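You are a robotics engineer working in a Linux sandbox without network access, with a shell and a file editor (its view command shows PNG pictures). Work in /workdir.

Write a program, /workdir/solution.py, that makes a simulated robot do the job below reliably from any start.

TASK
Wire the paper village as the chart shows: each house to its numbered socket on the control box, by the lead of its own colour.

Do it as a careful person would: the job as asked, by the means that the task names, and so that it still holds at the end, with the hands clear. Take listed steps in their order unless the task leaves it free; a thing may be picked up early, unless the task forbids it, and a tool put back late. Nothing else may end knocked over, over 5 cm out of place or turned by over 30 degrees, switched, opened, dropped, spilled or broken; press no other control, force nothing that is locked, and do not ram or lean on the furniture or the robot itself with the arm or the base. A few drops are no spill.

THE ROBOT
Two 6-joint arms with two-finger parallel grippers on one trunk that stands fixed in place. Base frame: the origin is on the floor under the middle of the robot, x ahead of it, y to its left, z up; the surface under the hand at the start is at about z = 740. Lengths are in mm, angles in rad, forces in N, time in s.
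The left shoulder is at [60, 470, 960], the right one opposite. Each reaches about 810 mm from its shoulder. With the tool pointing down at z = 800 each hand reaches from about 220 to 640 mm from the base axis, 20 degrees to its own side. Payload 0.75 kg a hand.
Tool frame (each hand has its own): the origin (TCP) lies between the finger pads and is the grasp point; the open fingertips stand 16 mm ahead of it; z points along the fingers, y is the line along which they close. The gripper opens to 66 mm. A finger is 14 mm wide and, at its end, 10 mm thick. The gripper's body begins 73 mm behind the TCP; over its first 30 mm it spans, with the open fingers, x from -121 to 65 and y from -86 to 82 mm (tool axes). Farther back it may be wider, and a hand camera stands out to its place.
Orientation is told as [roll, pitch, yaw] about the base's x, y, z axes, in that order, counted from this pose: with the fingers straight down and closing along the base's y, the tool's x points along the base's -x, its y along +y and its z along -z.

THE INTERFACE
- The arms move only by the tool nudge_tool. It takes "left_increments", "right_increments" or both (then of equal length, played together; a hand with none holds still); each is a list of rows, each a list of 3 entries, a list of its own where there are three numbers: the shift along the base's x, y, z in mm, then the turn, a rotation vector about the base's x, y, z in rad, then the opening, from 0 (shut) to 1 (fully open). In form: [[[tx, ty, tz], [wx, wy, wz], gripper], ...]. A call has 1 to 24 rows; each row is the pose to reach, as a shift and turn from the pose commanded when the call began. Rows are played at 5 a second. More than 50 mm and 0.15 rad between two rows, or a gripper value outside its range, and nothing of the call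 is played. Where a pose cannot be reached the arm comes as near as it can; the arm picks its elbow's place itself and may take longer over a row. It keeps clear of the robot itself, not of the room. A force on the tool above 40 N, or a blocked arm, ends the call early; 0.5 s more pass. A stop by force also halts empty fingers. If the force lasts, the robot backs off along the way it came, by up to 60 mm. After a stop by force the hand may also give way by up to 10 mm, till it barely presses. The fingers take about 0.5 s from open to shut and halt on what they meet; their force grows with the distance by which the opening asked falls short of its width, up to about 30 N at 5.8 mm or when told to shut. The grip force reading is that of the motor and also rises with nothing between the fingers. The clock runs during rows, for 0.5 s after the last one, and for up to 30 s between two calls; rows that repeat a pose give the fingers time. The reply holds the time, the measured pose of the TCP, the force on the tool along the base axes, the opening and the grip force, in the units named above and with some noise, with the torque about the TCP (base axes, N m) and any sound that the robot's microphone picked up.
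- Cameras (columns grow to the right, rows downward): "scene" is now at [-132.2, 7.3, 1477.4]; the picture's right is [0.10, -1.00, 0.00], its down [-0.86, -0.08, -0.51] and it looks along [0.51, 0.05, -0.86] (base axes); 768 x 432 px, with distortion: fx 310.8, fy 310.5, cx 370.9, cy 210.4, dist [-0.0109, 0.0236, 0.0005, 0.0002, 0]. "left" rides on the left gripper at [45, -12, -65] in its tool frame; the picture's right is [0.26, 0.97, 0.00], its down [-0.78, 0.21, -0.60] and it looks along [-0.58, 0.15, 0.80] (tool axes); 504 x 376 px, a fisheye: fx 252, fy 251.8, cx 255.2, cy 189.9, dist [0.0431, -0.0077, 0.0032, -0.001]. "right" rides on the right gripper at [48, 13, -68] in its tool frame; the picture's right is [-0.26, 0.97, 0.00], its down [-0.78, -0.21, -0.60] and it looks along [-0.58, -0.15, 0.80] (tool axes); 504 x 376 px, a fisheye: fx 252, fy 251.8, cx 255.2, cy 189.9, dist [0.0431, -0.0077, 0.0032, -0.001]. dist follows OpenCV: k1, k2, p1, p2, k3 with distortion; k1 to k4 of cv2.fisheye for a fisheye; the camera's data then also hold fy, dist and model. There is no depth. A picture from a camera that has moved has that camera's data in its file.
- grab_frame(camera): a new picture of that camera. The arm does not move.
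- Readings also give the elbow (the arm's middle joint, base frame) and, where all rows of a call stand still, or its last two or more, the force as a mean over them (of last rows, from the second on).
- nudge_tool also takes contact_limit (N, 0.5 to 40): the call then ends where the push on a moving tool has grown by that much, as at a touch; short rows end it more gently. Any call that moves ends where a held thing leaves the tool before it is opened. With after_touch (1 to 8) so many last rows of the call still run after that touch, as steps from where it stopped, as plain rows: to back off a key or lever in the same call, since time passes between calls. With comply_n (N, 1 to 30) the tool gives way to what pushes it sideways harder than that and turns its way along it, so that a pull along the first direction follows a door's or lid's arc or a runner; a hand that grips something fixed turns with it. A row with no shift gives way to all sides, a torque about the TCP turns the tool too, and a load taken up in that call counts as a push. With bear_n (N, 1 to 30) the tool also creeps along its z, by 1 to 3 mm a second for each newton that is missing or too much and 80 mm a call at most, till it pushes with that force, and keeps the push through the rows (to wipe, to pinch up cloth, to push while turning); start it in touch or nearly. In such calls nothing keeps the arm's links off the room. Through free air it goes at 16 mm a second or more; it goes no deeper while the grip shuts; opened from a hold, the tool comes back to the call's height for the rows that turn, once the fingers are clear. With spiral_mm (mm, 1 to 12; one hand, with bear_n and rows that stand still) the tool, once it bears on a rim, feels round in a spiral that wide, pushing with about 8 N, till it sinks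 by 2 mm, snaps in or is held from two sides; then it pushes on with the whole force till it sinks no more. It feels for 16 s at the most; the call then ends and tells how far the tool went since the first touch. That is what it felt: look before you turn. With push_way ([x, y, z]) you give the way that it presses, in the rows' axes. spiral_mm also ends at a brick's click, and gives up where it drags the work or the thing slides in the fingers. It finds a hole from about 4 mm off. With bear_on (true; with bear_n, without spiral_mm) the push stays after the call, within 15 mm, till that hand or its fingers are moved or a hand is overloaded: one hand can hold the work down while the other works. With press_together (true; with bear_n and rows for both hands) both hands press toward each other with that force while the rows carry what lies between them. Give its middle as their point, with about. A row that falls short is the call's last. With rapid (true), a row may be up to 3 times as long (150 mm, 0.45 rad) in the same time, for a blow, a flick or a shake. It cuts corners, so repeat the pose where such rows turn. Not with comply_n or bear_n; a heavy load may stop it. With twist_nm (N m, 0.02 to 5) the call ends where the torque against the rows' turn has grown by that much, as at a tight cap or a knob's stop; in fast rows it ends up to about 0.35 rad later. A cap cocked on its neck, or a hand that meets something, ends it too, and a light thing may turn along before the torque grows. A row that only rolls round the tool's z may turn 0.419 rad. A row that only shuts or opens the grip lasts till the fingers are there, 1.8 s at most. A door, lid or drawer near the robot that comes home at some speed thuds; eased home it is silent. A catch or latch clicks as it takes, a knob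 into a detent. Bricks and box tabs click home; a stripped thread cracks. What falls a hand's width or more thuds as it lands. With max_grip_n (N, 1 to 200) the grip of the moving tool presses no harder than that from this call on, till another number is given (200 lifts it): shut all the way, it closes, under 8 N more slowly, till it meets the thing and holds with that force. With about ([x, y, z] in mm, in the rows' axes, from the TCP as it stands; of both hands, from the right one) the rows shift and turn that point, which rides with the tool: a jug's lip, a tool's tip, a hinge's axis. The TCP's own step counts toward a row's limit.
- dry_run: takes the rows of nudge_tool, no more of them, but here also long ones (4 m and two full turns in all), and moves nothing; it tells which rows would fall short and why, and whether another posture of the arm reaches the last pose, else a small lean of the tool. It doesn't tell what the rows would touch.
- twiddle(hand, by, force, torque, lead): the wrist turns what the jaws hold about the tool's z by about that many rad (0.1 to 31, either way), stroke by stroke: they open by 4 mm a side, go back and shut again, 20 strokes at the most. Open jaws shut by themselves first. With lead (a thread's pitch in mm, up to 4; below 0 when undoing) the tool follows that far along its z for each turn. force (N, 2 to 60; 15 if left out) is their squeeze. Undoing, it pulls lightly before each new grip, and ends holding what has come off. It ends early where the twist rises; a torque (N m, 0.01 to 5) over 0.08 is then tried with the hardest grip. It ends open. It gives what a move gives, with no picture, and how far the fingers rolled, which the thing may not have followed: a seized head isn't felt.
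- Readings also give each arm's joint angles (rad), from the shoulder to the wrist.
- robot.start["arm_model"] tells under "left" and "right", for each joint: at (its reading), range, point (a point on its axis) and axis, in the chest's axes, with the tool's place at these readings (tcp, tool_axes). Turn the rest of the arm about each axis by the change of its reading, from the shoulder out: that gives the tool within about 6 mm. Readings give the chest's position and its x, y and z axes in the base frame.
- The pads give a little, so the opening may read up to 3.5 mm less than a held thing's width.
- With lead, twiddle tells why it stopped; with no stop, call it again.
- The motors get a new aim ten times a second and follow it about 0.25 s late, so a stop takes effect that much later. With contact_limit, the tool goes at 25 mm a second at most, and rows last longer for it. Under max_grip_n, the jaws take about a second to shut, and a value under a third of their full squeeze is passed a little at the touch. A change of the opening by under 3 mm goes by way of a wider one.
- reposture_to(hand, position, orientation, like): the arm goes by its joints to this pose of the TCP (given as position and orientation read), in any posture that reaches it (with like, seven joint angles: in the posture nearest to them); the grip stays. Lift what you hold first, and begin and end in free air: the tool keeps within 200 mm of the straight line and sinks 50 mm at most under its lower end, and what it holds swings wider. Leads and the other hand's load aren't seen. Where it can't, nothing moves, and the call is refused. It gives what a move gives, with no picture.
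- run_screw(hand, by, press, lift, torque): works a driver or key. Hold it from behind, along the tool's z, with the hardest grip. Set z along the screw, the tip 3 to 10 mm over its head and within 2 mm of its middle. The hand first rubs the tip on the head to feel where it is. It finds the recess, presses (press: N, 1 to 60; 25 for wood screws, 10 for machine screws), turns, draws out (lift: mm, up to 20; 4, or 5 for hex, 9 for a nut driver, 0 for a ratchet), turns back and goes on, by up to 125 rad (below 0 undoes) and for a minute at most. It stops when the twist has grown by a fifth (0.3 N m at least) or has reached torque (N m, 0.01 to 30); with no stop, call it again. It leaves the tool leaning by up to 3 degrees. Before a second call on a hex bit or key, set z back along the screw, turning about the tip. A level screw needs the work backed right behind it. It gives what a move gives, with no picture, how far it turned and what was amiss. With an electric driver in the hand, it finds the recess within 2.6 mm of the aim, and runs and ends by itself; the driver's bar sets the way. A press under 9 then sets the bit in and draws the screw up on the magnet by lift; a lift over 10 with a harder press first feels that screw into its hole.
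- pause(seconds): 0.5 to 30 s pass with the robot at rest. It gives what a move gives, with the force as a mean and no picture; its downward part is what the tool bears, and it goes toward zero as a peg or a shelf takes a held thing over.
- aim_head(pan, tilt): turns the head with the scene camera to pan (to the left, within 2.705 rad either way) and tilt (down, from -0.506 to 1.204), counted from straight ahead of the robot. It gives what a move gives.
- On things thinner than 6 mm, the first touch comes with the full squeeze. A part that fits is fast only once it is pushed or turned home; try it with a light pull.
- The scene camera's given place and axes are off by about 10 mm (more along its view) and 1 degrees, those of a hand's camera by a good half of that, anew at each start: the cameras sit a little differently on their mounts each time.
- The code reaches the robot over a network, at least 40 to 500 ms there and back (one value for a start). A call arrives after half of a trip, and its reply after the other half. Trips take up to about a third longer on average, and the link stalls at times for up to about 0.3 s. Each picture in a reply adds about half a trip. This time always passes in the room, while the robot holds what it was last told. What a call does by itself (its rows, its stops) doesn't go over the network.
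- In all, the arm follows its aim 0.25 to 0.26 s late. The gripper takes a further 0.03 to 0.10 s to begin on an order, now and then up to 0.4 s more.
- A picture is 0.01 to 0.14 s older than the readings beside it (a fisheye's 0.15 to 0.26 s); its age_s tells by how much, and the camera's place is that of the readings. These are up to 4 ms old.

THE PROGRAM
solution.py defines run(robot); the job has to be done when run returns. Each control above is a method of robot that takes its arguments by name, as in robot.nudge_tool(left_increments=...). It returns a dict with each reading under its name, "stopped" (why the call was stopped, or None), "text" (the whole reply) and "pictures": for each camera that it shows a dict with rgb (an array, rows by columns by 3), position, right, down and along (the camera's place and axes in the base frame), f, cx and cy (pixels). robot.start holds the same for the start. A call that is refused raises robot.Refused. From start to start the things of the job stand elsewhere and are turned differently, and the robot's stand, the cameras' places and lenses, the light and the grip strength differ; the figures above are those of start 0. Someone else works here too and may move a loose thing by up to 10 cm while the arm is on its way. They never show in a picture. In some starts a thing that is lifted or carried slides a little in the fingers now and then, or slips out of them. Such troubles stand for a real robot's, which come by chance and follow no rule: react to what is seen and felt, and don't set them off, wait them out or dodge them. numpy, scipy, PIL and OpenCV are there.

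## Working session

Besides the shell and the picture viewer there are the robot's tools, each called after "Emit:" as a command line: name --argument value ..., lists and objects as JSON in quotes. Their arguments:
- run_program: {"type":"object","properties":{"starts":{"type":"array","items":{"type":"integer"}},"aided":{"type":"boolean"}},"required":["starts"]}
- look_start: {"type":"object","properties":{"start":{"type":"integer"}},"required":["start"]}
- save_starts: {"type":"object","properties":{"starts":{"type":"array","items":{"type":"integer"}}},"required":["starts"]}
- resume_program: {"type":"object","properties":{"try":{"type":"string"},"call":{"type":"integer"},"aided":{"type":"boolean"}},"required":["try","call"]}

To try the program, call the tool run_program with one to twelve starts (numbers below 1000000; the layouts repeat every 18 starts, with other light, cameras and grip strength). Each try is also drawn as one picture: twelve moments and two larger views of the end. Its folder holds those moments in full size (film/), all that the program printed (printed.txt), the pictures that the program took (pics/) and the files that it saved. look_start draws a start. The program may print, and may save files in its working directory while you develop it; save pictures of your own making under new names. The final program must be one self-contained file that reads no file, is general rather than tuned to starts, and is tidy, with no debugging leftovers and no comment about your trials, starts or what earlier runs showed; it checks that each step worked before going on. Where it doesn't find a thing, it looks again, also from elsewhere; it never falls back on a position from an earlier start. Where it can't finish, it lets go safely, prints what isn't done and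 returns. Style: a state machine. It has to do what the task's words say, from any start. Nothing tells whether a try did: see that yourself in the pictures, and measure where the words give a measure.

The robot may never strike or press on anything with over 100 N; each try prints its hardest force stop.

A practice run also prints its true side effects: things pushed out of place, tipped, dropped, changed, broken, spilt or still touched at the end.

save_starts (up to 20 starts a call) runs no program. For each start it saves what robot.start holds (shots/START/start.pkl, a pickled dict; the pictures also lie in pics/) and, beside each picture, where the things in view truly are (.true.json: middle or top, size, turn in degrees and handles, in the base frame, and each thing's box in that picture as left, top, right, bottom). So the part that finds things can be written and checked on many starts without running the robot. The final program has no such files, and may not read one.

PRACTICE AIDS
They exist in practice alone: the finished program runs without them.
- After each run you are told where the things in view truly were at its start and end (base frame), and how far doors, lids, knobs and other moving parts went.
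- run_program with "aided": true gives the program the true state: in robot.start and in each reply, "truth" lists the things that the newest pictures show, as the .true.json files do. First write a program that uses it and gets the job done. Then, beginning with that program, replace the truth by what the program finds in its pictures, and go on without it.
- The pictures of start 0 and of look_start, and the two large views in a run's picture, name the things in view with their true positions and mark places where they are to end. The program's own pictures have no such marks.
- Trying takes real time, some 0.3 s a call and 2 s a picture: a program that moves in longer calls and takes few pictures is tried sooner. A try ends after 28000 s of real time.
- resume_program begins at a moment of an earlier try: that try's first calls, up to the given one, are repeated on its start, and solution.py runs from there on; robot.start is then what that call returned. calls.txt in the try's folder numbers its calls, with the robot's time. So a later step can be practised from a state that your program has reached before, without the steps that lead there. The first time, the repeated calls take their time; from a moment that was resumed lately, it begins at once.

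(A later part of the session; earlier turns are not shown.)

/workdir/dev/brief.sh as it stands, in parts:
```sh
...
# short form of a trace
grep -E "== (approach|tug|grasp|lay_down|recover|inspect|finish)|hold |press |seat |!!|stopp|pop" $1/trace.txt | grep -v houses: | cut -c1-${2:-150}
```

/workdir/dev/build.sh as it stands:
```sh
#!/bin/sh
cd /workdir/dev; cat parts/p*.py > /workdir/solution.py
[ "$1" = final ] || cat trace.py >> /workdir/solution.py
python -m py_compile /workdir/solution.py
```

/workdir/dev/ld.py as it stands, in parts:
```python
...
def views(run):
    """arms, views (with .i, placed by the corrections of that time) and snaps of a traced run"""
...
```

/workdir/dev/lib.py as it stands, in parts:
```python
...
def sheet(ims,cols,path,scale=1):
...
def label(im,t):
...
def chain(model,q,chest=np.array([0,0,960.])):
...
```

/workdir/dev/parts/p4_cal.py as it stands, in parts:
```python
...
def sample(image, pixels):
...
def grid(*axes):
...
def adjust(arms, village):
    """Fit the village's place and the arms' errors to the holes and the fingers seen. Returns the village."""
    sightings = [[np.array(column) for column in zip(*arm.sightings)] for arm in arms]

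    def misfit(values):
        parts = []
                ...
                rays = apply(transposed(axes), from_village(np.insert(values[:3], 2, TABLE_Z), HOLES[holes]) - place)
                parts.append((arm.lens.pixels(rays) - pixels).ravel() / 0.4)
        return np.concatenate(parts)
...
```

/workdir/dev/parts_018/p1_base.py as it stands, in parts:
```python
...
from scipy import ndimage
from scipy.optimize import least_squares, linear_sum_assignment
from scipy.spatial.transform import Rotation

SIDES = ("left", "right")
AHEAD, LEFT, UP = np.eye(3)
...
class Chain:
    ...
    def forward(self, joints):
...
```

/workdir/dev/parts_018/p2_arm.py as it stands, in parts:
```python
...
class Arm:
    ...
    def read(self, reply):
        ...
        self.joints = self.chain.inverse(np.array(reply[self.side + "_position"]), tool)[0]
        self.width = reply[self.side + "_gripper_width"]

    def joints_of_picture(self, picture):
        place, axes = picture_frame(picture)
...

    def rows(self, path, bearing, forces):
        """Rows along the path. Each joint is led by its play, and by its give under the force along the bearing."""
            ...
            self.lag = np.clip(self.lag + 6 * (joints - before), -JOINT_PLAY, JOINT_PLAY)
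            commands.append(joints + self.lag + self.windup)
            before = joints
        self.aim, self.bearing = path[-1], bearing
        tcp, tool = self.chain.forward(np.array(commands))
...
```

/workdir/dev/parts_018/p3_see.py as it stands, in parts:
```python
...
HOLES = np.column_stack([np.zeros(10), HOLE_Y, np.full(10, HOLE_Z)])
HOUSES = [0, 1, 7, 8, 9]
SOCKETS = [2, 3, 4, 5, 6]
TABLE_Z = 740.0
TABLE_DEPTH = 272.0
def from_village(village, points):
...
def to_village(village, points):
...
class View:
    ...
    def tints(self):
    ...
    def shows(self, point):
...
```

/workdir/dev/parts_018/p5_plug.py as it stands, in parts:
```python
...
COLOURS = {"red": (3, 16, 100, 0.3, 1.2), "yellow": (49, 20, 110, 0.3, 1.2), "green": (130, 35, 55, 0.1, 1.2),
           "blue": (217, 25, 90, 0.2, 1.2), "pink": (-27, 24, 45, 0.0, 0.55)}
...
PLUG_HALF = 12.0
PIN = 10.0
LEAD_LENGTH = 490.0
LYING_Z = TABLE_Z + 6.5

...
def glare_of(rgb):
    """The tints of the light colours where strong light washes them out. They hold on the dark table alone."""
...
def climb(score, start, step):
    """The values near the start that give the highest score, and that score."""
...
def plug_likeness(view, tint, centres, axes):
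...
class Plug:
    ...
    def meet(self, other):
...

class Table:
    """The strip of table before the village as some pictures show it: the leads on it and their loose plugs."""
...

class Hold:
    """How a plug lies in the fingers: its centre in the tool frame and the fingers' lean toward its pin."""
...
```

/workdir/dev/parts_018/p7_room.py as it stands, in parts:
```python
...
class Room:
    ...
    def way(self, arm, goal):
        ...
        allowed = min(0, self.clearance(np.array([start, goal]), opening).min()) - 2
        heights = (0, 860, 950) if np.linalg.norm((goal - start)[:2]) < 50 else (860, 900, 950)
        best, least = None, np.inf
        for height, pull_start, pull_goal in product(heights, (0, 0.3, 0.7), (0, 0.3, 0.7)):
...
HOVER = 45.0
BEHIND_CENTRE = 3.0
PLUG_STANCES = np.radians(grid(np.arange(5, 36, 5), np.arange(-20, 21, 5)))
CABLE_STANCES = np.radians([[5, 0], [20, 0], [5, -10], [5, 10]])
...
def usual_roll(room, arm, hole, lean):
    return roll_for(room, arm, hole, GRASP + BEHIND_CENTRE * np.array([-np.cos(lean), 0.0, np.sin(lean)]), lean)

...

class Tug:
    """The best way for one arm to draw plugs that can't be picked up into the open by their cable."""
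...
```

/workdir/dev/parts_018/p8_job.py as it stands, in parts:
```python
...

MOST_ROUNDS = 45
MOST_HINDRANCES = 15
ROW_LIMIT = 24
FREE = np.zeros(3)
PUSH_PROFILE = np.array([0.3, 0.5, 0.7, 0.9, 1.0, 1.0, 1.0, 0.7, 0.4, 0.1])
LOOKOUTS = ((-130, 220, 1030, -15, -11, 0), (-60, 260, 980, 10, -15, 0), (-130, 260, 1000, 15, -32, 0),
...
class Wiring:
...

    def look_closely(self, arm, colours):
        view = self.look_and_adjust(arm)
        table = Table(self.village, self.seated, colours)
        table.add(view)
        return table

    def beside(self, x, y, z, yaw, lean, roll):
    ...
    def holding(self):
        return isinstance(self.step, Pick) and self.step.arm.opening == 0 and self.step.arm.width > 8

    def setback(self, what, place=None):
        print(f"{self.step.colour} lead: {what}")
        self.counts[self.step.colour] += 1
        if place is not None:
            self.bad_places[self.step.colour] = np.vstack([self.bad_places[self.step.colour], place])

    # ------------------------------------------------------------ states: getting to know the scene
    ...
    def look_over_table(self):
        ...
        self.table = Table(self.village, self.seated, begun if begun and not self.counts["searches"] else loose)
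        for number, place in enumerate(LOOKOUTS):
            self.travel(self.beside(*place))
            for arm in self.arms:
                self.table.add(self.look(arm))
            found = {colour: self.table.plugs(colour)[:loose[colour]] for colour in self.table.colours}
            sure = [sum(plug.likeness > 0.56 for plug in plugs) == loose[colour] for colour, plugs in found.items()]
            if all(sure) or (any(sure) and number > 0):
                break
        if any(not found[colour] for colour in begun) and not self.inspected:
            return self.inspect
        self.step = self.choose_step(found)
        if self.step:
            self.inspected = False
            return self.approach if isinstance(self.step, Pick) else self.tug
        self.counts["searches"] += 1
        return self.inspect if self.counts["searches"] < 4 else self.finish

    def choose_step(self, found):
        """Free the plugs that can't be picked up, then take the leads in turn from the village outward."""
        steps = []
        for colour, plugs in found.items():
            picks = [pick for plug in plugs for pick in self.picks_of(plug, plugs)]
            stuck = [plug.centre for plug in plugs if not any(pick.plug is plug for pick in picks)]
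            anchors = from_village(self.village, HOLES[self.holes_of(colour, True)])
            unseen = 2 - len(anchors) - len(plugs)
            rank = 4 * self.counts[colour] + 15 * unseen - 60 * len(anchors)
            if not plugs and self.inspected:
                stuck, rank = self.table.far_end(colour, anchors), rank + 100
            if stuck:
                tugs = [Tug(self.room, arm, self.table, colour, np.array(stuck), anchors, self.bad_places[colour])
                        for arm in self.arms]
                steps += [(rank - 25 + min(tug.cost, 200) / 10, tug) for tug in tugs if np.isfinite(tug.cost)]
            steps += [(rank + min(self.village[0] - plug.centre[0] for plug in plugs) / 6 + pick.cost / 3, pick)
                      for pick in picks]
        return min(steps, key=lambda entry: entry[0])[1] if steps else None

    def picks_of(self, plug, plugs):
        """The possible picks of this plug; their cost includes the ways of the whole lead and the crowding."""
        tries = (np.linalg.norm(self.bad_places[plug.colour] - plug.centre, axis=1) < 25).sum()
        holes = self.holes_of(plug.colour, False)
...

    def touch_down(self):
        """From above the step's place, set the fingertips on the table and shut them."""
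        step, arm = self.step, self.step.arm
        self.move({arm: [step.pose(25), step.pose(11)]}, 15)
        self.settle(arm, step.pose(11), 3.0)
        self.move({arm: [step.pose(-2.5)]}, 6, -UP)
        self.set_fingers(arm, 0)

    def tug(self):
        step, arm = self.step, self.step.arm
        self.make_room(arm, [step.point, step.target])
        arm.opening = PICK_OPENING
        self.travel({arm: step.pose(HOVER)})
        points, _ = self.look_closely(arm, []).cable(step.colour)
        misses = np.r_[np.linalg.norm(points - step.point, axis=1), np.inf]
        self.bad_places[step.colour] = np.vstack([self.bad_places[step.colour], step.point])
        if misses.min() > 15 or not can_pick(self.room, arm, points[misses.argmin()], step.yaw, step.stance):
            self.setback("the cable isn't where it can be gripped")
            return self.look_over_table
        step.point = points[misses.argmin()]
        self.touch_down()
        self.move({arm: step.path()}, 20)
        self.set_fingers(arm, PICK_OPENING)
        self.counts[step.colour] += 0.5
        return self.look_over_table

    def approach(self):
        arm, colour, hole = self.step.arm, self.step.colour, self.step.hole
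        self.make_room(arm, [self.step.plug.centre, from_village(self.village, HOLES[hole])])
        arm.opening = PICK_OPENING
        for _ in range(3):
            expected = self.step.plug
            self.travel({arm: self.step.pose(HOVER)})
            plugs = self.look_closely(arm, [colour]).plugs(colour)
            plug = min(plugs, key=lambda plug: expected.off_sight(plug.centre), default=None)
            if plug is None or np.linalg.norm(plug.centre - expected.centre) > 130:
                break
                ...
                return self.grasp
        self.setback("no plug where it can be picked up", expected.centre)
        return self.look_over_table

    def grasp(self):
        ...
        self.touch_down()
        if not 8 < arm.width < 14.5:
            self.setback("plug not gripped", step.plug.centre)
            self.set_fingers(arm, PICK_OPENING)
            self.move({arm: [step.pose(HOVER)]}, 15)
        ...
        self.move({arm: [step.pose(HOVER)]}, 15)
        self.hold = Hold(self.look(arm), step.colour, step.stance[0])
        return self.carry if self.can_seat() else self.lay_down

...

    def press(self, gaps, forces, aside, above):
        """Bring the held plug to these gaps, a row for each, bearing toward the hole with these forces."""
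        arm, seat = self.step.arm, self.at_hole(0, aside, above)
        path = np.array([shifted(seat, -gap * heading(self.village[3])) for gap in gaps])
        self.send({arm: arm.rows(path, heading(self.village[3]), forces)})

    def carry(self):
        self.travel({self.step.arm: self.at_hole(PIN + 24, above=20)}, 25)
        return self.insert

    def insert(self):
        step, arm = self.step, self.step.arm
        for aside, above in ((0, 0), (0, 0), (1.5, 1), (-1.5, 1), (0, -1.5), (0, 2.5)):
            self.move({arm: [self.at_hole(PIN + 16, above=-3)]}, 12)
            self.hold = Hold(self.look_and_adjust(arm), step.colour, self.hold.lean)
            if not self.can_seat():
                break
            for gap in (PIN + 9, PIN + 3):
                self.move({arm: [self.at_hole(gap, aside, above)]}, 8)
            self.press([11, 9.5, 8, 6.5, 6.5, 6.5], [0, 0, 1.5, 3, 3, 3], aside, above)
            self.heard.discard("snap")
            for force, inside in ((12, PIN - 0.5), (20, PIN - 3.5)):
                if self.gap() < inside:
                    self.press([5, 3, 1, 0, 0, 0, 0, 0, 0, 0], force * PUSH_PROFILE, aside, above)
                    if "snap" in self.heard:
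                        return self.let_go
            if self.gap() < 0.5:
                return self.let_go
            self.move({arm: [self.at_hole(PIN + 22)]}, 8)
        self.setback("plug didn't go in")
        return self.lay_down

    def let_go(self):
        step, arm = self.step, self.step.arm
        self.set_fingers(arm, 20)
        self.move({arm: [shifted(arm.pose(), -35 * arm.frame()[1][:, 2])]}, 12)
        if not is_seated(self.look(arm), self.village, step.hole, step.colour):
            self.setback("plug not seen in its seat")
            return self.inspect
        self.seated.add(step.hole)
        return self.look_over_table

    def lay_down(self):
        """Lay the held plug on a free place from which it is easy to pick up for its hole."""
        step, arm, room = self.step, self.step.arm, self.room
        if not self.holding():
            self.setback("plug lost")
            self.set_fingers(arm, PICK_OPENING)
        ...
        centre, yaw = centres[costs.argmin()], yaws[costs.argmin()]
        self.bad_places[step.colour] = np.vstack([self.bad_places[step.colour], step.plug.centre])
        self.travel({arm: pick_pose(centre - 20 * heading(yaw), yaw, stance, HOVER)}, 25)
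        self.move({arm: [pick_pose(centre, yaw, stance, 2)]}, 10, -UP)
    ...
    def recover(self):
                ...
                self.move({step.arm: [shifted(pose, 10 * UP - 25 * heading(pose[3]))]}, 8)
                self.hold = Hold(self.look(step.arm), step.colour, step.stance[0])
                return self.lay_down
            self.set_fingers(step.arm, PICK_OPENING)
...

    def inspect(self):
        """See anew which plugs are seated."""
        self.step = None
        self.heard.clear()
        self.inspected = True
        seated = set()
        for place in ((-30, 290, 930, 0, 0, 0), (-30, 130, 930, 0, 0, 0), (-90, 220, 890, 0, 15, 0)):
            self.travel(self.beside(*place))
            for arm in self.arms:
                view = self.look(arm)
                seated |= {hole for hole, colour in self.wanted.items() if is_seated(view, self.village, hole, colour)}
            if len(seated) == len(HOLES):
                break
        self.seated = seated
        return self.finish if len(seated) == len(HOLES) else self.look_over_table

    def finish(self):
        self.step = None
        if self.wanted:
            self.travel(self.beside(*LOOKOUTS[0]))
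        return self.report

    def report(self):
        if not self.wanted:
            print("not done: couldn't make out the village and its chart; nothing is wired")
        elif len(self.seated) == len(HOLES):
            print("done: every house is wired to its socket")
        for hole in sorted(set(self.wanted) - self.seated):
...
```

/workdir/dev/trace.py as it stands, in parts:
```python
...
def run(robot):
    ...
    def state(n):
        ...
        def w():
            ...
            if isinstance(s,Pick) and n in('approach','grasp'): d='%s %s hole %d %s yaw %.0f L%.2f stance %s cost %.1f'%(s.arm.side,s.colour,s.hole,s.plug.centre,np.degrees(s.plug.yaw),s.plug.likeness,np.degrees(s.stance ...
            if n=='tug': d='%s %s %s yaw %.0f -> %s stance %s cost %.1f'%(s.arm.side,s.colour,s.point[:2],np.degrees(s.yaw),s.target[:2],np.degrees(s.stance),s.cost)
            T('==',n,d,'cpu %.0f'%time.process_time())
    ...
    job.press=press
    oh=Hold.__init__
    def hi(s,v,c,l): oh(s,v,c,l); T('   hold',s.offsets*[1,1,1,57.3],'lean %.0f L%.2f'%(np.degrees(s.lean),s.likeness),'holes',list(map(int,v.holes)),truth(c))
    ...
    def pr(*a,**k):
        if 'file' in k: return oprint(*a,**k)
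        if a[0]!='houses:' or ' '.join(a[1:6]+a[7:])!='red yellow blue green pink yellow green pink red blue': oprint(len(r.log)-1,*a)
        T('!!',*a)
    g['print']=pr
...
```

```bash
cd /workdir/dev; python - <<'E'
from sub import sub
# --- imports
sub('p1','from scipy.optimize import least_squares, linear_sum_assignment\n','from scipy.optimize import least_squares, linear_sum_assignment\nfrom scipy.sparse.csgraph import dijkstra\nfrom scipy.spatial.distance import cdist\n')
# --- arm
sub('p2','''        self.width = reply[self.side + "_gripper_width"]
''','''        self.width = reply[self.side + "_gripper_width"]
        self.load = reply[self.side + "_wrist_force"][2]
''')
sub('p2','''            commands.append(joints + self.lag + self.windup)
            before = joints
''','''            commands.append(self.within_a_row(commands[-1], joints + self.lag + self.windup))
            before = joints
''')
sub('p2','''    def rows(self, path, bearing, forces):''','''    def within_a_row(self, start, goal):
        """The joint angles as near to the goal as one row may lead from the start."""
        tcp, tool = self.chain.forward(np.array([start, goal]))
        turned = Rotation.from_matrix(tool[1] @ tool[0].T).magnitude()
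        return start + (goal - start) / max(1, np.linalg.norm(tcp[1] - tcp[0]) / 48, turned / 0.145)

    def rows(self, path, bearing, forces):''')
# --- adjust: newest picture counts more
sub('p4','''                parts.append((arm.lens.pixels(rays) - pixels).ravel() / 0.4)''','''                spread = np.where((joints == joints[-1]).all(1, keepdims=True), 0.15, 0.4)
                parts.append(((arm.lens.pixels(rays) - pixels) / spread).ravel())''')
sub('p4','''    """Fit the village's place and the arms' errors to the holes and the fingers seen. Returns the village."""''',
'''    """Fit the village's place and the arms' errors to the holes and the fingers seen. Returns the village.

    The errors change with the posture, so each arm's newest picture counts the most.
    """''')
s=open('parts/p5_plug.py').read()
a=s.index('class Table:'); b=s.index('class Hold:')
s=s[:a]+'''def along_sight(eye, points, z):
    """Where the lines from the eye through these points have the height z."""
    return eye + (points - eye) * ((z - eye[2]) / (points[..., 2] - eye[2]))[..., None]


def plain_stretches(points):
    """Of the points of a lead's outline on the table, the middles and headings of the plain stretches of cable."""
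    found = []
    for point in points[::6]:
        near = points[np.linalg.norm(points - point, axis=1) < 13, :2]
        if len(near) > 15:
            spread, ways = np.linalg.eigh(np.cov(near.T))
            if spread[0] < 6 and spread[1] > 35:
                found.append([*near.mean(0), LYING_Z, np.arctan2(ways[1, 1], ways[0, 1])])
    found = np.reshape(found, (-1, 4))
    return found[:, :3], found[:, 3]


def lengths_along(points, ends):
    """The length of cable from each end to each of its points. Gaps between the points count for more."""
    nodes = np.vstack([ends, points])
    steps = cdist(nodes, nodes) + 0.01
    return dijkstra(steps * np.maximum(1, steps / 25), indices=range(len(ends)))[:, len(ends):]


class Table:
    """The strip of table before the village as some pictures show it: the leads on it and their loose plugs."""

    CELL = 1.5
    CORNER = np.array([-TABLE_DEPTH - 18, -620.0, LYING_Z - TABLE_Z])
    SHAPE = (191, 672)
    HEIGHTS = np.arange(-4.0, 70.0, 2.0)

    def __init__(self, village, seated, colours):
        self.village, self.colours = village, colours
        self.seats = from_village(village, HOLES[sorted(seated)] - [PLUG_HALF, 0, 0])
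        cells = grid(*map(np.arange, self.SHAPE), [0]).reshape(*self.SHAPE, 3)
        self.places = from_village(village, self.CORNER + self.CELL * cells)
        self.leads = {colour: {} for colour in COLOURS}
        self.sightings = []

    def cells_of(self, points):
        return (to_village(self.village, points) - self.CORNER)[..., :2] / self.CELL

    def add(self, view):
        pixels = view.pixels(self.places).astype(np.float32)
        glare = glare_of(view.rgb)
        for colour in COLOURS:
            tint = np.maximum(view.tints[colour], glare.get(colour, 0))
            lead = self.leads[colour][view] = cv2.remap(tint, pixels, None, cv2.INTER_LINEAR) > 0.45
            thickness = cv2.distanceTransform(lead.astype(np.uint8), cv2.DIST_L2, 0) * self.CELL
            for _ in range(5 if colour in self.colours else 0):
                cell = np.unravel_index(thickness.argmax(), self.SHAPE)
                if thickness[cell] < 4.4:
                    break
                thickness[np.linalg.norm(self.places - self.places[cell], axis=-1) < 16] = 0
                plug = Plug(view, colour, tint, self.places[cell])
                if (plug.likeness > 0.45 and (self.cells_of(plug.centre) < self.SHAPE).all()
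                        and view.shows(plug.centre) and (plug.off_sight(self.seats) > 11).all()):
                    self.sightings.append(plug)

    def plugs(self, colour):
        """The loose plugs of this colour, each by its best sighting, the surest first."""
        plugs = []
        for plug in sorted(self.sightings, key=lambda plug: plug.distance / 2000 - plug.likeness):
            if plug.colour == colour and not any(np.linalg.norm(other.centre - plug.centre) < 20 or other.meet(plug)
                                                 for other in plugs):
                plugs.append(plug)
        return plugs

    def distance_to(self, lead, points):
        distances = cv2.distanceTransform((~lead).astype(np.uint8), cv2.DIST_L2, 3) * self.CELL
        return sample(distances, self.cells_of(points)[..., ::-1])

    def room_at(self, colour, points):
        """The distance from these points to the nearest lead of another colour."""
        others = [lead for name in COLOURS if name != colour for lead in self.leads[name].values()]
        return self.distance_to(np.any(others, axis=0), points)

    def cable(self, colour, views=None):
        """Points along this lead's cable, each at the height on which the pictures agree, and its heading there."""
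        leads, found = self.leads[colour], []
        for view in views or leads:
            flat, yaws = plain_stretches(self.places[leads[view]])
            points = along_sight(view.place, flat[:, None], LYING_Z + self.HEIGHTS)
            misses = [self.distance_to(lead, along_sight(other.place, points, LYING_Z))
                      for other, lead in leads.items() if other is not view]
            agreement = np.clip(1 - np.array(misses) / 6, 0, 1).sum(0) - self.HEIGHTS / 100
            best = points[np.arange(len(points)), agreement.argmax(1)]
            found.append(np.column_stack([best, yaws])[agreement.max(1) > 1.2])
        found = np.vstack(found)
        found[:, 2] = np.where(found[:, 2] < LYING_Z + 8, LYING_Z, found[:, 2])
        return found[:, :3], found[:, 3]

    def far_end(self, colour, known):
        """Where to suspect an unseen plug: where its cable runs off the table, else farthest from the known ends."""
        points, _ = self.cable(colour)
        if not len(points):
            return []
        depths = -to_village(self.village, points)[:, 0]
        if depths.max() > TABLE_DEPTH - 12:
            return [points[depths.argmax()]]
        return [points[lengths_along(points, known if len(known) else points[:1]).min(0).argmax()]]


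'''+s[b:]
open('parts/p5_plug.py','w').write(s)
E
cat > t28.py <<'E'
from ld import *
import re,sys
def rounds(run):
    A,get,L,S=views(run); R=[]
    for a,b in zip(S,S[1:]):
        if a[1]=='look_over_table': R.append((b[0],[i for i in range(a[0]+1,b[0]+1) if L[i][0]=='grab_frame'],b))
    return get,L,R
def draw(t,colour,v,sc=1):
    p,y=t.cable(colour); im=np.zeros((300,760,3),np.uint8)
    def px(p): q=to_village(t.village,p); return np.stack([280-q[...,1],-q[...,0]],-1).astype(int)
    for c,col in zip(COLOURS,[(90,0,0),(80,80,0),(0,70,0),(0,0,110),(90,50,70)]):
        m=np.any(list(t.leads[c].values()),axis=0)
        for q in px(t.places[m]): cv2.circle(im,tuple(map(int,q)),0,col,-1)
    cm=cv2.applyColorMap(np.arange(256,dtype=np.uint8)[None],cv2.COLORMAP_JET)[0,:,::-1]
    for q,z in zip(px(p),p[:,2]): cv2.circle(im,tuple(map(int,q)),1,tuple(map(int,cm[int(np.clip(70+(z-746)*3,0,255))])),-1)
    return im,p
if __name__=='__main__':
  ims=[]
  for run,calls,c in (('018_start23',(85,276,457),'red'),('018_start29',(191,),'yellow'),('018_start26',(250,),'pink'),('018_start25',(342,),'blue')):
    get,L,R=rounds(run)
    for e,idx,b in R:
        if e in calls:
            t=Table(b[2],b[5],[]); t0=time.time()
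            for i in idx: t.add(get(i))
            t1=time.time(); im,p=draw(t,c,None); print(e,len(idx),len(p),t1-t0,time.time()-t1)
            ims.append(label(im,(run[-2:],e,c,len(idx))))
  sheet(ims,2,'v/h.png')
E
python t28.py
```

```text
85 4 108 0.9038393497467041 0.24753713607788086
276 4 249 0.8303663730621338 0.27736949920654297
457 8 455 1.2478249073028564 0.3885328769683838
191 4 234 0.6057825088500977 0.17634248733520508
250 4 180 0.5808658599853516 0.16718840599060059
342 4 384 0.5986013412475586 0.19303202629089355/workdir/dev/parts/p5_plug.py:184: RuntimeWarning: overflow encountered in multiply
  distances = cv2.distanceTransform((~lead).astype(np.uint8), cv2.DIST_L2, 3) * self.CELL
```

View /workdir/dev/v/h.png

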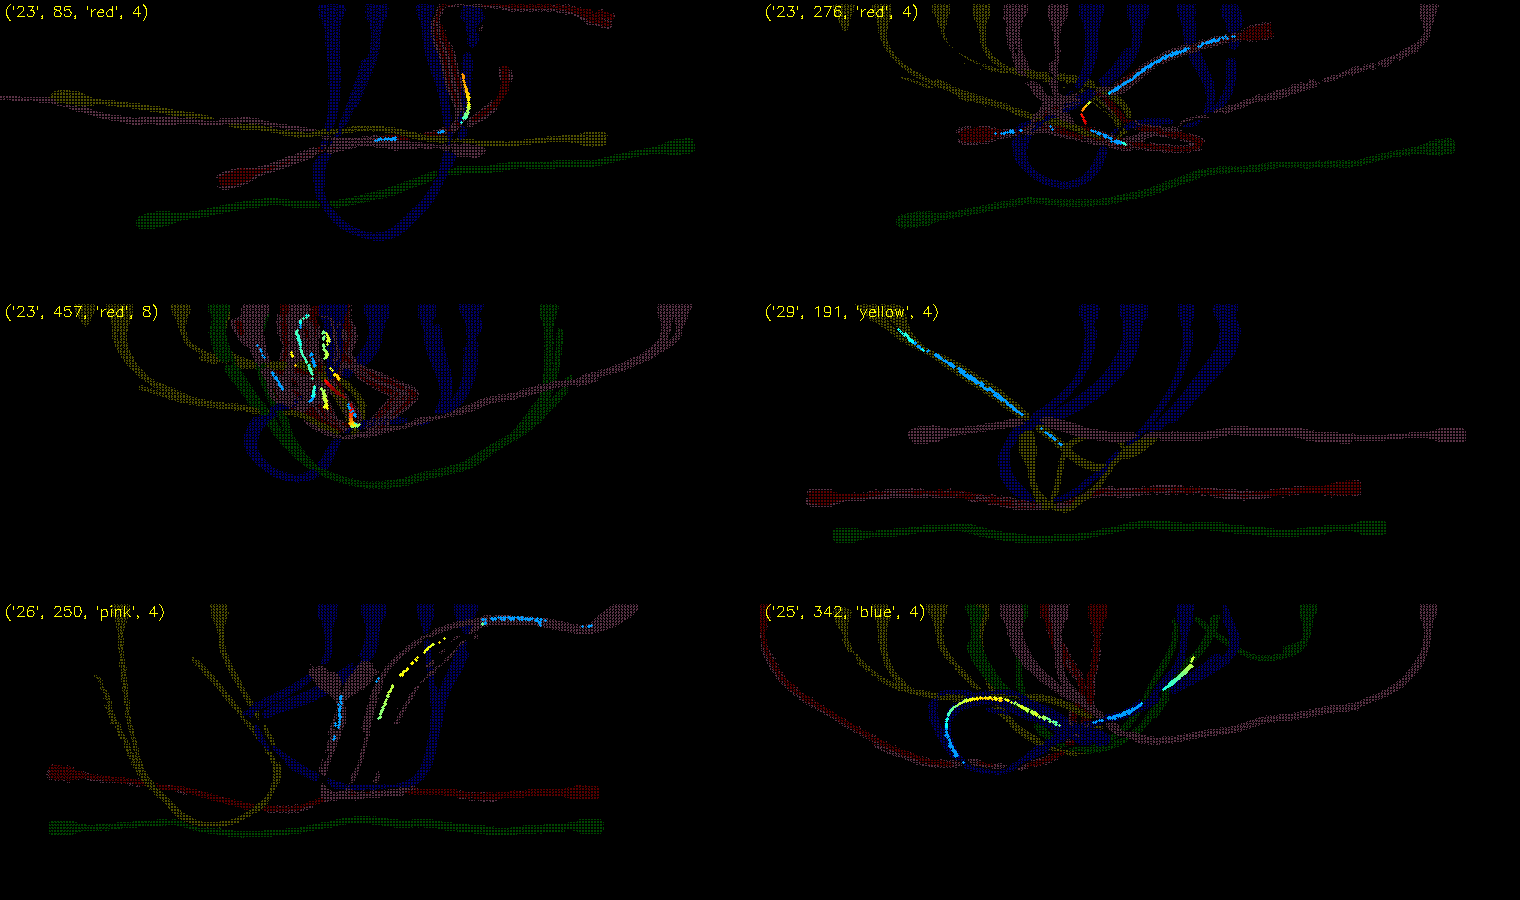

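```bash
cd /workdir/dev; python - <<'E'
from sub import sub
sub('p5','''        distances = cv2.distanceTransform((~lead).astype(np.uint8), cv2.DIST_L2, 3) * self.CELL
        return sample(distances, self.cells_of(points)[..., ::-1])''','''        distances = np.minimum(cv2.distanceTransform((~lead).astype(np.uint8), cv2.DIST_L2, 3), 100)
        return sample(distances, self.cells_of(points)[..., ::-1]) * self.CELL''')
s=open('parts/p5_plug.py').read()
a=s.index('class Hold:')
s=s[:a]+'''class Hold:
    """How a plug lies in the fingers: its centre in the tool frame and the fingers' lean toward its pin."""

    def __init__(self, lean):
        self.lean = lean
        self.offsets, self.likeness = np.array([BEHIND_CENTRE, 0.0, 0.0, 0.0]), 0.0
        self.centre = self.place(self.offsets)[0]

    def place(self, offsets):
        """The plug's centre and axis if it lies so far along, aside and up, and is tilted by so much."""
        along, aside, up, tilt = offsets.T[..., None]
        axes = np.cos(self.lean + tilt) * [-1, 0, 0] + np.sin(self.lean + tilt) * UP
        return GRASP + along * axes + aside * LEFT + up * np.cross(axes, LEFT), axes

    def measure(self, view, colour):
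        tcp, tool = view.arm.chain.forward(view.joints + view.arm.errors[:6])

        def score(offsets):
            centres, axes = self.place(offsets)
            likeness = plug_likeness(view, view.tints[colour], tcp + centres @ tool.T, axes @ tool.T)
            oddness = (((offsets[:, :3] - [3, 0, -2]) / [10, 1, 2.5]) ** 2).sum(1)
            return likeness - 0.005 * oddness - 0.01 * np.log1p((offsets[:, 3] / 0.05) ** 2)

        guesses = grid(np.arange(-14, 17, 2), [0], [-6, -3, 0, 3, 6], np.radians(np.arange(-32, 33, 8)))
        self.offsets, self.likeness = climb(score, guesses[score(guesses).argmax()], [1, 0.5, 1, 0.06])
        self.centre = self.place(self.offsets)[0]
        self.lean += self.offsets[3]

    def is_sound(self):
        along, _, up, _ = self.offsets
        return self.likeness > 0.35 and -4.5 < along < 11 and up > -6


def gap_of(view, village, hole, colour):
    """By how many mm a plug of this colour stands out from its seat in the hole; None if none shows there."""
    if not view.shows(from_village(village, HOLES[hole] - [PLUG_HALF, 0, 0])):
        return None
    tried = grid(-PLUG_HALF - np.arange(-4.0, 12.0, 0.5), [-1, 0, 1], [0])
    likeness = plug_likeness(view, view.tints[colour], from_village(village, HOLES[hole] + tried),
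                             heading(np.full(len(tried), village[3])))
    return -PLUG_HALF - tried[likeness.argmax(), 0] if likeness.max() > 0.38 else None
'''
open('parts/p5_plug.py','w').write(s)
sub('p5','PIN = 10.0\n','PIN = 10.0\nBEHIND_CENTRE = 3.0\n')
sub('p7','BEHIND_CENTRE = 3.0\n','')
sub('p7','''    return roll_for(room, arm, hole, GRASP + BEHIND_CENTRE * np.array([-np.cos(lean), 0.0, np.sin(lean)]), lean)''','''    return roll_for(room, arm, hole, Hold(lean).centre, lean)''')
sub('p7','''        heights = (0, 860, 950) if np.linalg.norm((goal - start)[:2]) < 50 else (860, 900, 950)
''','''        close_by = np.linalg.norm((goal - start)[:2]) < 40 and abs(goal[3] - start[3]) < 0.45
        heights = (0, 860, 950) if close_by else (860, 900, 950)
''')
s=open('parts/p7_room.py').read()
a=s.index('class Tug:')
s=s[:a]+'''class Nudge:
    """The best way for one arm to grip a plug that sits in its hole, so as to push it home."""

    def __init__(self, room, arm, colour, hole, gap):
        self.arm, self.colour, self.hole, self.gap = arm, colour, hole, gap
        self.cost, self.lean = np.inf, None
        for lean in np.radians([25, 30, 20, 35, 15, 40]):
            roll = usual_roll(room, arm, hole, lean)
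            if roll is not None and abs(roll) < self.cost:
                self.cost, self.lean = abs(roll), lean


class Tug:
    """The best way for one arm to draw plugs that can't be picked up into the open by their cable."""

    LIFT = 80.0

    def __init__(self, room, arm, table, colour, cable, plugs, anchors, shunned):
        self.arm, self.colour, self.cost = arm, colour, np.inf
        points, yaws = cable
        lengths = np.tile(lengths_along(points, np.vstack([plugs, anchors])), 2)
        to_plugs, to_anchors = lengths[:len(plugs)], lengths[len(plugs):]
        points, yaws = np.vstack([points, points]), np.r_[yaws, yaws + np.pi]
        targets = points + 60 * unit(points[:, None] - plugs + 1e-6).mean(1)
        front = room.village[0]
        pull = 180 * np.sign(front - TABLE_DEPTH / 2 - plugs[:, 0].mean())
        targets[:, 0] = np.clip(targets[:, 0] + pull, front - TABLE_DEPTH + 60, front - 90)
        targets[:, 2] = LYING_Z
        costs = (((to_plugs - 140) / 70) ** 2).mean(0) + (points[:, 2] - LYING_Z) / 25
        costs += np.maximum(100 - np.linalg.norm(targets - points, axis=1), 0) / 10
        costs += 1.5 * np.maximum(8 - room_for_fingers(table, colour, points, yaws), 0)
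        costs += 8 * (cdist(points, shunned) < 25).sum(1)
        for anchor, length in zip(anchors, to_anchors):
            slack = np.maximum(np.minimum(length, LEAD_LENGTH - to_plugs[0]), LEAD_LENGTH - 1.5 * to_plugs[0]) - 30
            costs[np.linalg.norm(targets - anchor, axis=1) > slack] = np.inf
        for extra, stance in enumerate(CABLE_STANCES):
            possible = can_pick(room, arm, points, yaws, stance, 3.0)
            possible &= room.allows(arm, pick_pose(targets, yaws, stance, 20), PICK_OPENING)
            twist = np.abs(arm.solve(pick_pose(points, yaws, stance, 0))[0][:, 5] - arm.joints[5])
            total = np.r_[np.where(possible, costs + 2 * extra + 0.3 * twist, np.inf), np.inf]
            i = total.argmin()
            if total[i] < self.cost:
                self.cost, self.point, self.target, self.yaw = total[i], points[i], targets[i], yaws[i]
                self.stance = stance

    def pose(self, above):
        return pick_pose(self.point, self.yaw, self.stance, above)

    def path(self):
        top = self.pose(max(self.LIFT + LYING_Z - self.point[2], 30))
        return [top, *(pick_pose(self.target, self.yaw, self.stance, above) for above in (self.LIFT, 20))]
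'''
open('parts/p7_room.py','w').write(s)

sub('p8','MOST_ROUNDS = 45\nMOST_HINDRANCES = 15','MOST_ROUNDS = 70\nMOST_HINDRANCES = 20')
sub('p8','''        return isinstance(self.step, Pick) and self.step.arm.opening == 0 and self.step.arm.width > 8''','''        return not isinstance(self.step, Tug) and self.step.arm.opening == 0 and 8 < self.step.arm.width < 14.5''')
s=open('parts/p8_job.py').read()
a=s.index('        for number, place in enumerate(LOOKOUTS):'); b=s.index('    def picks_of(')
s=s[:a]+'''        for number, place in enumerate(LOOKOUTS):
            self.travel(self.beside(*place))
            for arm in self.arms:
                self.table.add(self.look(arm))
            found = {colour: self.table.plugs(colour)[:loose[colour]] for colour in self.table.colours}
            picks = {plug: self.picks_of(plug, plugs) for plugs in found.values() for plug in plugs}
            sure = [sum(plug.likeness > 0.56 for plug in plugs) == loose[colour] for colour, plugs in found.items()]
            if all(picks.values()) and (all(sure) or (any(sure) and number > 0)):
                break
        if any(not found[colour] for colour in begun) and not self.inspected:
            return self.inspect
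        self.step = self.choose_step(found, picks)
        if self.step:
            self.inspected = False
            return self.approach if isinstance(self.step, Pick) else self.tug
        self.counts["searches"] += 1
        return self.inspect if self.counts["searches"] < 5 else self.finish

    def choose_step(self, found, picks):
        """Free the plugs that can't be picked up, then take the leads in turn from the village outward."""
        steps = []
        for colour, plugs in found.items():
            stuck = [plug.centre for plug in plugs if not picks[plug]]
            anchors = from_village(self.village, HOLES[self.holes_of(colour, True)])
            unseen = 2 - len(anchors) - len(plugs)
            rank = 4 * self.counts[colour] + 15 * unseen - 60 * len(anchors) - 20 * bool(stuck)
            steps += [(rank + min(self.village[0] - plug.centre[0] for plug in plugs) / 6 + pick.cost / 3, pick)
                      for plug in plugs for pick in picks[plug]]
            if not plugs and self.inspected:
                stuck, rank = self.table.far_end(colour, anchors), rank + 100
            if stuck:
                cable = self.table.cable(colour)
                tugs = [Tug(self.room, arm, self.table, colour, cable, np.array(stuck), anchors,
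                            self.bad_places[colour]) for arm in self.arms]
                steps += [(rank + 10 * self.counts[colour, "tugs"] - 5 + min(tug.cost, 200) / 10, tug)
                          for tug in tugs if np.isfinite(tug.cost)]
        return min(steps, key=lambda entry: entry[0])[1] if steps else None

'''+s[b:]
a=s.index('    def touch_down(self):'); b=s.index('    def approach(self):')
s=s[:a]+'''    def touch_down(self):
        """From above the step's place, set the fingertips lightly on the table and shut them."""
        step, arm = self.step, self.step.arm
        self.move({arm: [step.pose(25), step.pose(11)]}, 15)
        self.settle(arm, step.pose(11), 3.0)
        for above in (-2.5, -5.5, -8.5):
            self.move({arm: [step.pose(above)]}, 6, -UP)
            if arm.load > 5.5:
                break
        if arm.load > 15:
            self.send({arm: arm.rows([arm.origin()] * 2, -UP, 10 - arm.load)})
        self.set_fingers(arm, 0)

    def tug(self):
        step, arm = self.step, self.step.arm
        self.counts[step.colour, "tugs"] += 1
        self.bad_places[step.colour] = np.vstack([self.bad_places[step.colour], step.point])
        self.make_room(arm, [step.point, step.target])
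        arm.opening = PICK_OPENING
        self.travel({arm: step.pose(HOVER)})
        view = self.look_and_adjust(arm)
        self.table.add(view)
        points, _ = self.table.cable(step.colour, [view])
        points = points[can_pick(self.room, arm, points, step.yaw, step.stance)]
        misses = np.linalg.norm(points - step.point, axis=1)
        if (misses < 20).any():
            step.point = points[misses.argmin()]
        self.touch_down()
        if arm.width > 0.5:
            self.move({arm: step.path()}, 20)
        else:
            self.setback("cable not gripped")
        self.set_fingers(arm, PICK_OPENING)
        return self.look_over_table

'''+s[b:]
s=s.replace('''    def look_closely(self, arm, colours):
        view = self.look_and_adjust(arm)
        table = Table(self.village, self.seated, colours)
        table.add(view)
        return table
''','''    def look_for_plugs(self, arm, colour):
        view = self.look_and_adjust(arm)
        table = Table(self.village, self.seated, [colour])
        table.add(view)
        return table.plugs(colour)
''').replace("self.look_closely(arm, [colour]).plugs(colour)","self.look_for_plugs(arm, colour)")
s=s.replace("        if not 8 < arm.width < 14.5:\n","        if not self.holding():\n")
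s=s.replace('''        self.hold = Hold(self.look(arm), step.colour, step.stance[0])
        return self.carry''','''        self.hold = Hold(step.stance[0])
        self.hold.measure(self.look(arm), step.colour)
        return self.carry''')
a=s.index('    def press(self'); b=s.index('    def lay_down(self):')
s=s[:a]+'''    def press(self, gaps, forces, aside, above):
        """Bring the held plug to these gaps, a row for each, bearing toward the hole with these forces."""
        arm, seat = self.step.arm, self.at_hole(0, aside, above)
        path = np.array([shifted(seat, -gap * heading(self.village[3])) for gap in gaps])
        try:
            self.send({arm: arm.rows(path, heading(self.village[3]), forces)})
        except Hindered as stop:
            print("push ended early:", stop)

    def push(self, aside=0.0, above=0.0):
        """Push the held plug home if its pin has found the hole. Returns whether it snapped in."""
        self.heard.discard("snap")
        for force, inside in ((12, PIN - 0.5), (20, PIN - 2.5)):
            if self.holding() and self.gap() < inside and "snap" not in self.heard:
                self.press([5, 3, 1, 0, 0, 0, 0, 0, 0, 0], force * PUSH_PROFILE, aside, above)
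        return "snap" in self.heard

    def carry(self):
        self.travel({self.step.arm: self.at_hole(PIN + 24, above=20)}, 25)
        return self.insert

    def insert(self):
        step, arm = self.step, self.step.arm
        for aside, above in ((0, 0), (0, 0), (1.5, 1), (-1.5, 1), (0, -1.5), (0, 2.5)):
            self.move({arm: [self.at_hole(PIN + 16, above=-3)]}, 12)
            self.hold.measure(self.look_and_adjust(arm), step.colour)
            if not self.can_seat():
                break
            for gap in (PIN + 9, PIN + 3):
                self.move({arm: [self.at_hole(gap, aside, above)]}, 8)
            self.press([11, 9.5, 8, 6.5, 6.5, 6.5], [0, 0, 1.5, 3, 3, 3], aside, above)
            if self.push(aside, above) or self.gap() < 1.5 or not self.holding():
                return self.let_go
            self.move({arm: [self.at_hole(PIN + 22)]}, 8)
        self.setback("plug didn't go in")
        return self.lay_down

    def push_home(self):
        """Grip a plug that stands out from its seat, and push it in."""
        step, arm = self.step, self.step.arm
        self.counts[step.hole, "pushes"] += 1
        self.hold = Hold(step.lean)
        goal = self.at_hole(step.gap)
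        over = shifted(goal, -HOVER * frame_of(goal)[1][:, 2])
        self.make_room(arm, [goal])
        arm.opening = PICK_OPENING
        self.travel({arm: over})
        self.settle(arm, over, 3.0)
        self.move({arm: [goal]}, 10)
        self.settle(arm, goal, 2.0)
        self.set_fingers(arm, 0)
        if self.push() or self.gap() < 4 or not self.holding():
            return self.let_go
        self.move({arm: [self.at_hole(PIN + 22)]}, 8)
        return self.insert

    def let_go(self):
        step, arm = self.step, self.step.arm
        self.set_fingers(arm, 20)
        self.move({arm: [shifted(arm.pose(), -35 * arm.frame()[1][:, 2])]}, 12)
        gap = gap_of(self.look(arm), self.village, step.hole, step.colour)
        if gap is None or gap > SEAT_GAP:
            self.setback("plug not seen in its seat")
            return self.inspect
        self.seated.add(step.hole)
        return self.look_over_table

'''+s[b:]
s=s.replace('''            self.set_fingers(arm, PICK_OPENING)
            return self.look_over_table
        spots = grid(self.village[0] - np.arange(70, TABLE_DEPTH - 55, 12), self.village[1] + np.arange(-440, 340, 25), [LYING_Z],
                     np.radians([-70, -35, 0, 35, 70]))
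        centres, yaws = spots[:, :3], spots[:, 3]
        costs = np.linalg.norm(centres - step.plug.centre, axis=1) / 50 + np.abs(wrap(yaws - step.plug.yaw))
''','''            self.set_fingers(arm, PICK_OPENING)
            return self.inspect
        spots = grid(self.village[0] - np.arange(70, TABLE_DEPTH - 55, 12), self.village[1] + np.arange(-440, 340, 25),
                     [LYING_Z], np.radians([-70, -35, 0, 35, 70]))
        centres, yaws = spots[:, :3], spots[:, 3]
        here = arm.pose()
        costs = np.linalg.norm(centres - here[:3], axis=1) / 50 + np.abs(wrap(yaws - here[3]))
''')
s=s.replace('''        self.bad_places[step.colour] = np.vstack([self.bad_places[step.colour], step.plug.centre])
        self.travel({arm: pick_pose(centre - 20''','''        if isinstance(step, Pick):
            self.shun(step.plug.centre)
        self.travel({arm: pick_pose(centre - 20''')
s=s.replace('''    def setback(self, what, place=None):
        print(f"{self.step.colour} lead: {what}")
        self.counts[self.step.colour] += 1
        if place is not None:
            self.bad_places[self.step.colour] = np.vstack([self.bad_places[self.step.colour], place])
''','''    def shun(self, place):
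        self.bad_places[self.step.colour] = np.vstack([self.bad_places[self.step.colour], place])

    def setback(self, what):
        print(f"{self.step.colour} lead: {what}")
        self.counts[self.step.colour] += 1
''')
s=s.replace('''        self.bad_places[step.colour] = np.vstack([self.bad_places[step.colour], step.point])
''','''        self.shun(step.point)
''').replace('''        self.setback("no plug where it can be picked up", expected.centre)
''','''        self.setback("no plug where it can be picked up")
        self.shun(expected.centre)
''').replace('''            self.setback("plug not gripped", step.plug.centre)
''','''            self.setback("plug not gripped")
            self.shun(step.plug.centre)
''').replace('''                self.hold = Hold(self.look(step.arm), step.colour, step.stance[0])
''','')
a=s.index('    def inspect(self):'); b=s.index('    def finish(self):')
s=s[:a]+'''    def inspect(self):
        """See anew which plugs are seated, and whether one has to be pushed home."""
        self.step = None
        self.heard.clear()
        self.inspected = True
        views = []
        for place in ((-30, 290, 930, 0, 0, 0), (-30, 130, 930, 0, 0, 0), (-90, 220, 890, 0, 15, 0)):
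            self.travel(self.beside(*place))
            views += [self.look(arm) for arm in self.arms]
        gaps = {}
        for hole, colour in self.wanted.items():
            seen = [gap for gap in (gap_of(view, self.village, hole, colour) for view in views) if gap is not None]
            if seen:
                gaps[hole] = np.mean(seen)
        self.seated = {hole for hole in gaps if gaps[hole] < SEAT_GAP}
        for hole in sorted(gaps, key=gaps.get, reverse=True):
            pushes = self.counts[hole, "pushes"]
            if gaps[hole] > (SEAT_GAP if pushes else DOUBTFUL_GAP) and pushes < 4:
                room = Room(self.village, self.seated - {hole})
                nudges = [Nudge(room, arm, self.wanted[hole], hole, gaps[hole]) for arm in self.arms]
                self.step = min(nudges, key=lambda nudge: nudge.cost - nudge.arm.sign * HOLE_Y[hole] / 1e4)
                if np.isfinite(self.step.cost):
                    self.seated.discard(hole)
                    return self.push_home
        return self.finish if len(self.seated) == len(HOLES) else self.look_over_table

'''+s[b:]
s=s.replace("FREE = np.zeros(3)\n","SEAT_GAP = 3.0\nDOUBTFUL_GAP = 1.5\nFREE = np.zeros(3)\n")
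open('parts/p8_job.py','w').write(s)

s=open('trace.py').read()
s=s.replace("""            if n=='tug': d='%s %s %s yaw %.0f -> %s stance %s cost %.1f'%(s.arm.side,s.colour,s.point[:2],""","""            if n=='push_home': d='%s %s hole %d gap %.1f'%(s.arm.side,s.colour,s.hole,s.gap); oprint(len(r.log)-1,'push_home',d)
            if n=='tug': d='%s %s %s yaw %.0f -> %s stance %s cost %.1f'%(s.arm.side,s.colour,s.point,""")
a=s.index("    oh=Hold.__init__"); b=s.index("    def pr(")
s=s[:a]+'''    oh=Hold.measure
    def hi(s,v,c): oh(s,v,c); T('   hold',s.offsets*[1,1,1,57.3],'lean %.0f L%.2f'%(np.degrees(s.lean),s.likeness),'holes',list(map(int,v.holes)),truth(c))
    Hold.measure=hi
    os_=gap_of
    def so(v,vil,h,c):
        x=os_(v,vil,h,c)
        if job.step: T('   seat',h,c,'gap',x,truth(c))
        elif x is not None: T('   ins',h,c,'gap',x)
        return x
    g['gap_of']=so
'''+s[b:]
s=s.replace("oprint(len(r.log)-1,*a)\n        T('!!'","oprint(len(r.log)-1,*[str(x)[:70] for x in a])\n        T('!!'")
open('trace.py','w').write(s)
E
cat opts.py; cat > opts.py <<'E'
TMAX=1150; NMAX=11
STATES='find_village measure_arms read_chart look_over_table tug approach grasp carry insert push_home let_go lay_down recover inspect finish'
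E
sed -i 's/lay_down|recover/lay_down|push_home|recover/' brief.sh; ./build.sh; grep -n "is_seated\|seat_of\|look_closely\|Hold(" ../solution.py; awk 'length>120' parts/*.py
```

```text
TMAX=850; NMAX=11
STATES='find_village measure_arms read_chart look_over_table tug approach grasp carry insert let_go lay_down recover inspect finish'
911:    return roll_for(room, arm, hole, Hold(lean).centre, lean)
1324:        self.hold = Hold(step.stance[0])
1383:        self.hold = Hold(step.lean)
```

```bash
cd /workdir/dev; python - <<'E'
from sub import sub
sub('p8','''np.array([np.clip(self.hold.lean, 0.1, 0.7), 0.0])''','''np.array([np.clip(here[4], 0.1, 0.7), 0.0])''')
sub('p8','''        points = points[can_pick(self.room, arm, points, step.yaw, step.stance)]''','''        points = points[can_pick(self.room, arm, points, np.full(len(points), step.yaw), step.stance)]''')
sub('p7','''            slack = np.maximum(np.minimum(length, LEAD_LENGTH - to_plugs[0]), LEAD_LENGTH - 1.5 * to_plugs[0]) - 30
            costs[np.linalg.norm(targets - anchor, axis=1) > slack] = np.inf
''','''            slack = np.minimum(length, LEAD_LENGTH - to_plugs[0]) - 30
            costs += np.maximum(np.linalg.norm(targets - anchor, axis=1) - slack, 0) / 8
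''')
E
./build.sh; cat > t29.py <<'E'
from t28 import *
class Fake:
    class Refused(Exception): pass
def plan(run,calls):
    A,get,L,S=views(run); f=Fake(); f.start=L[0][2]; job=Wiring(f); job.arms=list(A.values()); ims=[]
    job.wanted=dict(zip(HOUSES+SOCKETS,'red yellow blue green pink yellow green pink red blue'.split()))
    for a,b in zip(S,S[1:]):
        if a[1]=='look_over_table' and b[0] in calls:
            idx=[i for i in range(a[0]+1,b[0]+1) if L[i][0]=='grab_frame']; job.village=b[2]; job.seated=set(b[5]); job.inspected=True; t0=time.time()
            loose=Counter(c for h,c in job.wanted.items() if h not in job.seated); job.table=Table(b[2],b[5],loose)
            for i in idx: job.table.add(get(i))
            found={c:job.table.plugs(c)[:loose[c]] for c in loose}; picks={p:job.picks_of(p,ps) for ps in found.values() for p in ps}
            s=job.choose_step(found,picks); print(run,b[0],len(idx),type(s).__name__,s and (s.colour,s.arm.side,round(s.cost,1)),isinstance(s,Tug) and (s.point,s.target),'%.1fs'%(time.time()-t0))
            if isinstance(s,Tug):
                im,p=draw(job.table,s.colour,None); q=[to_village(b[2],x) for x in (s.point,s.target)]; q=[(int(280-x[1]),int(-x[0])) for x in q]
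                cv2.arrowedLine(im,q[0],q[1],(255,255,255),1,tipLength=.05); ims.append(label(im,(run[-2:],b[0],s.colour)))
    return ims
if __name__=='__main__':
    ims=plan('018_start23',(85,276,305,457))+plan('018_start26',(24,236,250))+plan('018_start25',(21,))+plan('018_start22',(116,))
    sheet(ims,2,'v/h.png')
    A,get,L,S=views('018_start23'); v=get(457); t=Table(v.village,set(),[]); t.add(v); t.add(get(456)); e=(np.zeros((0,3)),np.zeros(0)); r=Room(v.village,set())
    print(Tug(r,A['left'],t,'red',e,np.array([[400,0,746.]]),np.zeros((0,3)),np.zeros((0,3))).cost, can_pick(r,A['left'],e[0],e[1],CABLE_STANCES[0]))
    for run in ('018_start23','018_start22'):
      A,get,L,S=views(run); v=get([i for i,l in enumerate(L) if l[0]=='grab_frame'][-1])
      print([(h,[round(float(np.degrees(Nudge(Room(v.village,set(range(10))-{h}),a,'red',h,2).cost))) if np.isfinite(Nudge(Room(v.village,set(range(10))-{h}),a,'red',h,2).cost) else None for a in A.values()]) for h in range(10)])
E
python t29.py
```

```text
018_start23 85 4 Tug ('red', 'right', np.float64(142.6)) (array([ 443.9, -229.6,  784.5]), array([ 309.4, -175.3,  746.5])) 4.3s
018_start23 276 4 Tug ('red', 'right', np.float64(12.3)) (array([ 436.8, -134.7,  746.5]), array([308.1, -78. , 746.5])) 2.8s
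018_start23 305 4 Tug ('red', 'right', np.float64(13.2)) (array([ 455.5, -116.1,  746.5]), array([308. , -56.9, 746.5])) 3.1s
018_start23 457 8 Tug ('red', 'right', np.float64(23.8)) (array([ 402.1, -121. ,  746.5]), array([ 308.1, -167.3,  746.5])) 4.4s
018_start26 24 4 Tug ('pink', 'left', np.float64(261.6)) (array([425.7,  33.2, 746.5]), array([261.2,  93.2, 746.5])) 4.3s
018_start26 236 4 Tug ('pink', 'right', np.float64(8.7)) (array([ 412.1, -165.8,  792.5]), array([ 259.3, -108.6,  746.5])) 3.4s
018_start26 250 4 Tug ('pink', 'right', np.float64(5.8)) (array([ 399.7, -164.6,  774.5]), array([ 259.3, -107.3,  746.5])) 3.4s
018_start25 21 2 Pick ('blue', 'left', np.float64(41.4)) False 3.6s
018_start22 116 4 Tug ('blue', 'right', np.float64(4.1)) (array([430.9, -56.5, 746.5]), array([259.4, -56.5, 746.5])) 4.4s
inf []
[(0, [0, None]), (1, [0, None]), (2, [0, 0]), (3, [0, 0]), (4, [10, 0]), (5, [None, 0]), (6, [None, 0]), (7, [None, 0]), (8, [None, 0]), (9, [None, 5])]
[(0, [0, None]), (1, [0, None]), (2, [0, 10]), (3, [0, 0]), (4, [0, 0]), (5, [0, 0]), (6, [5, 0]), (7, [None, 0]), (8, [None, 0]), (9, [None, 0])]
```

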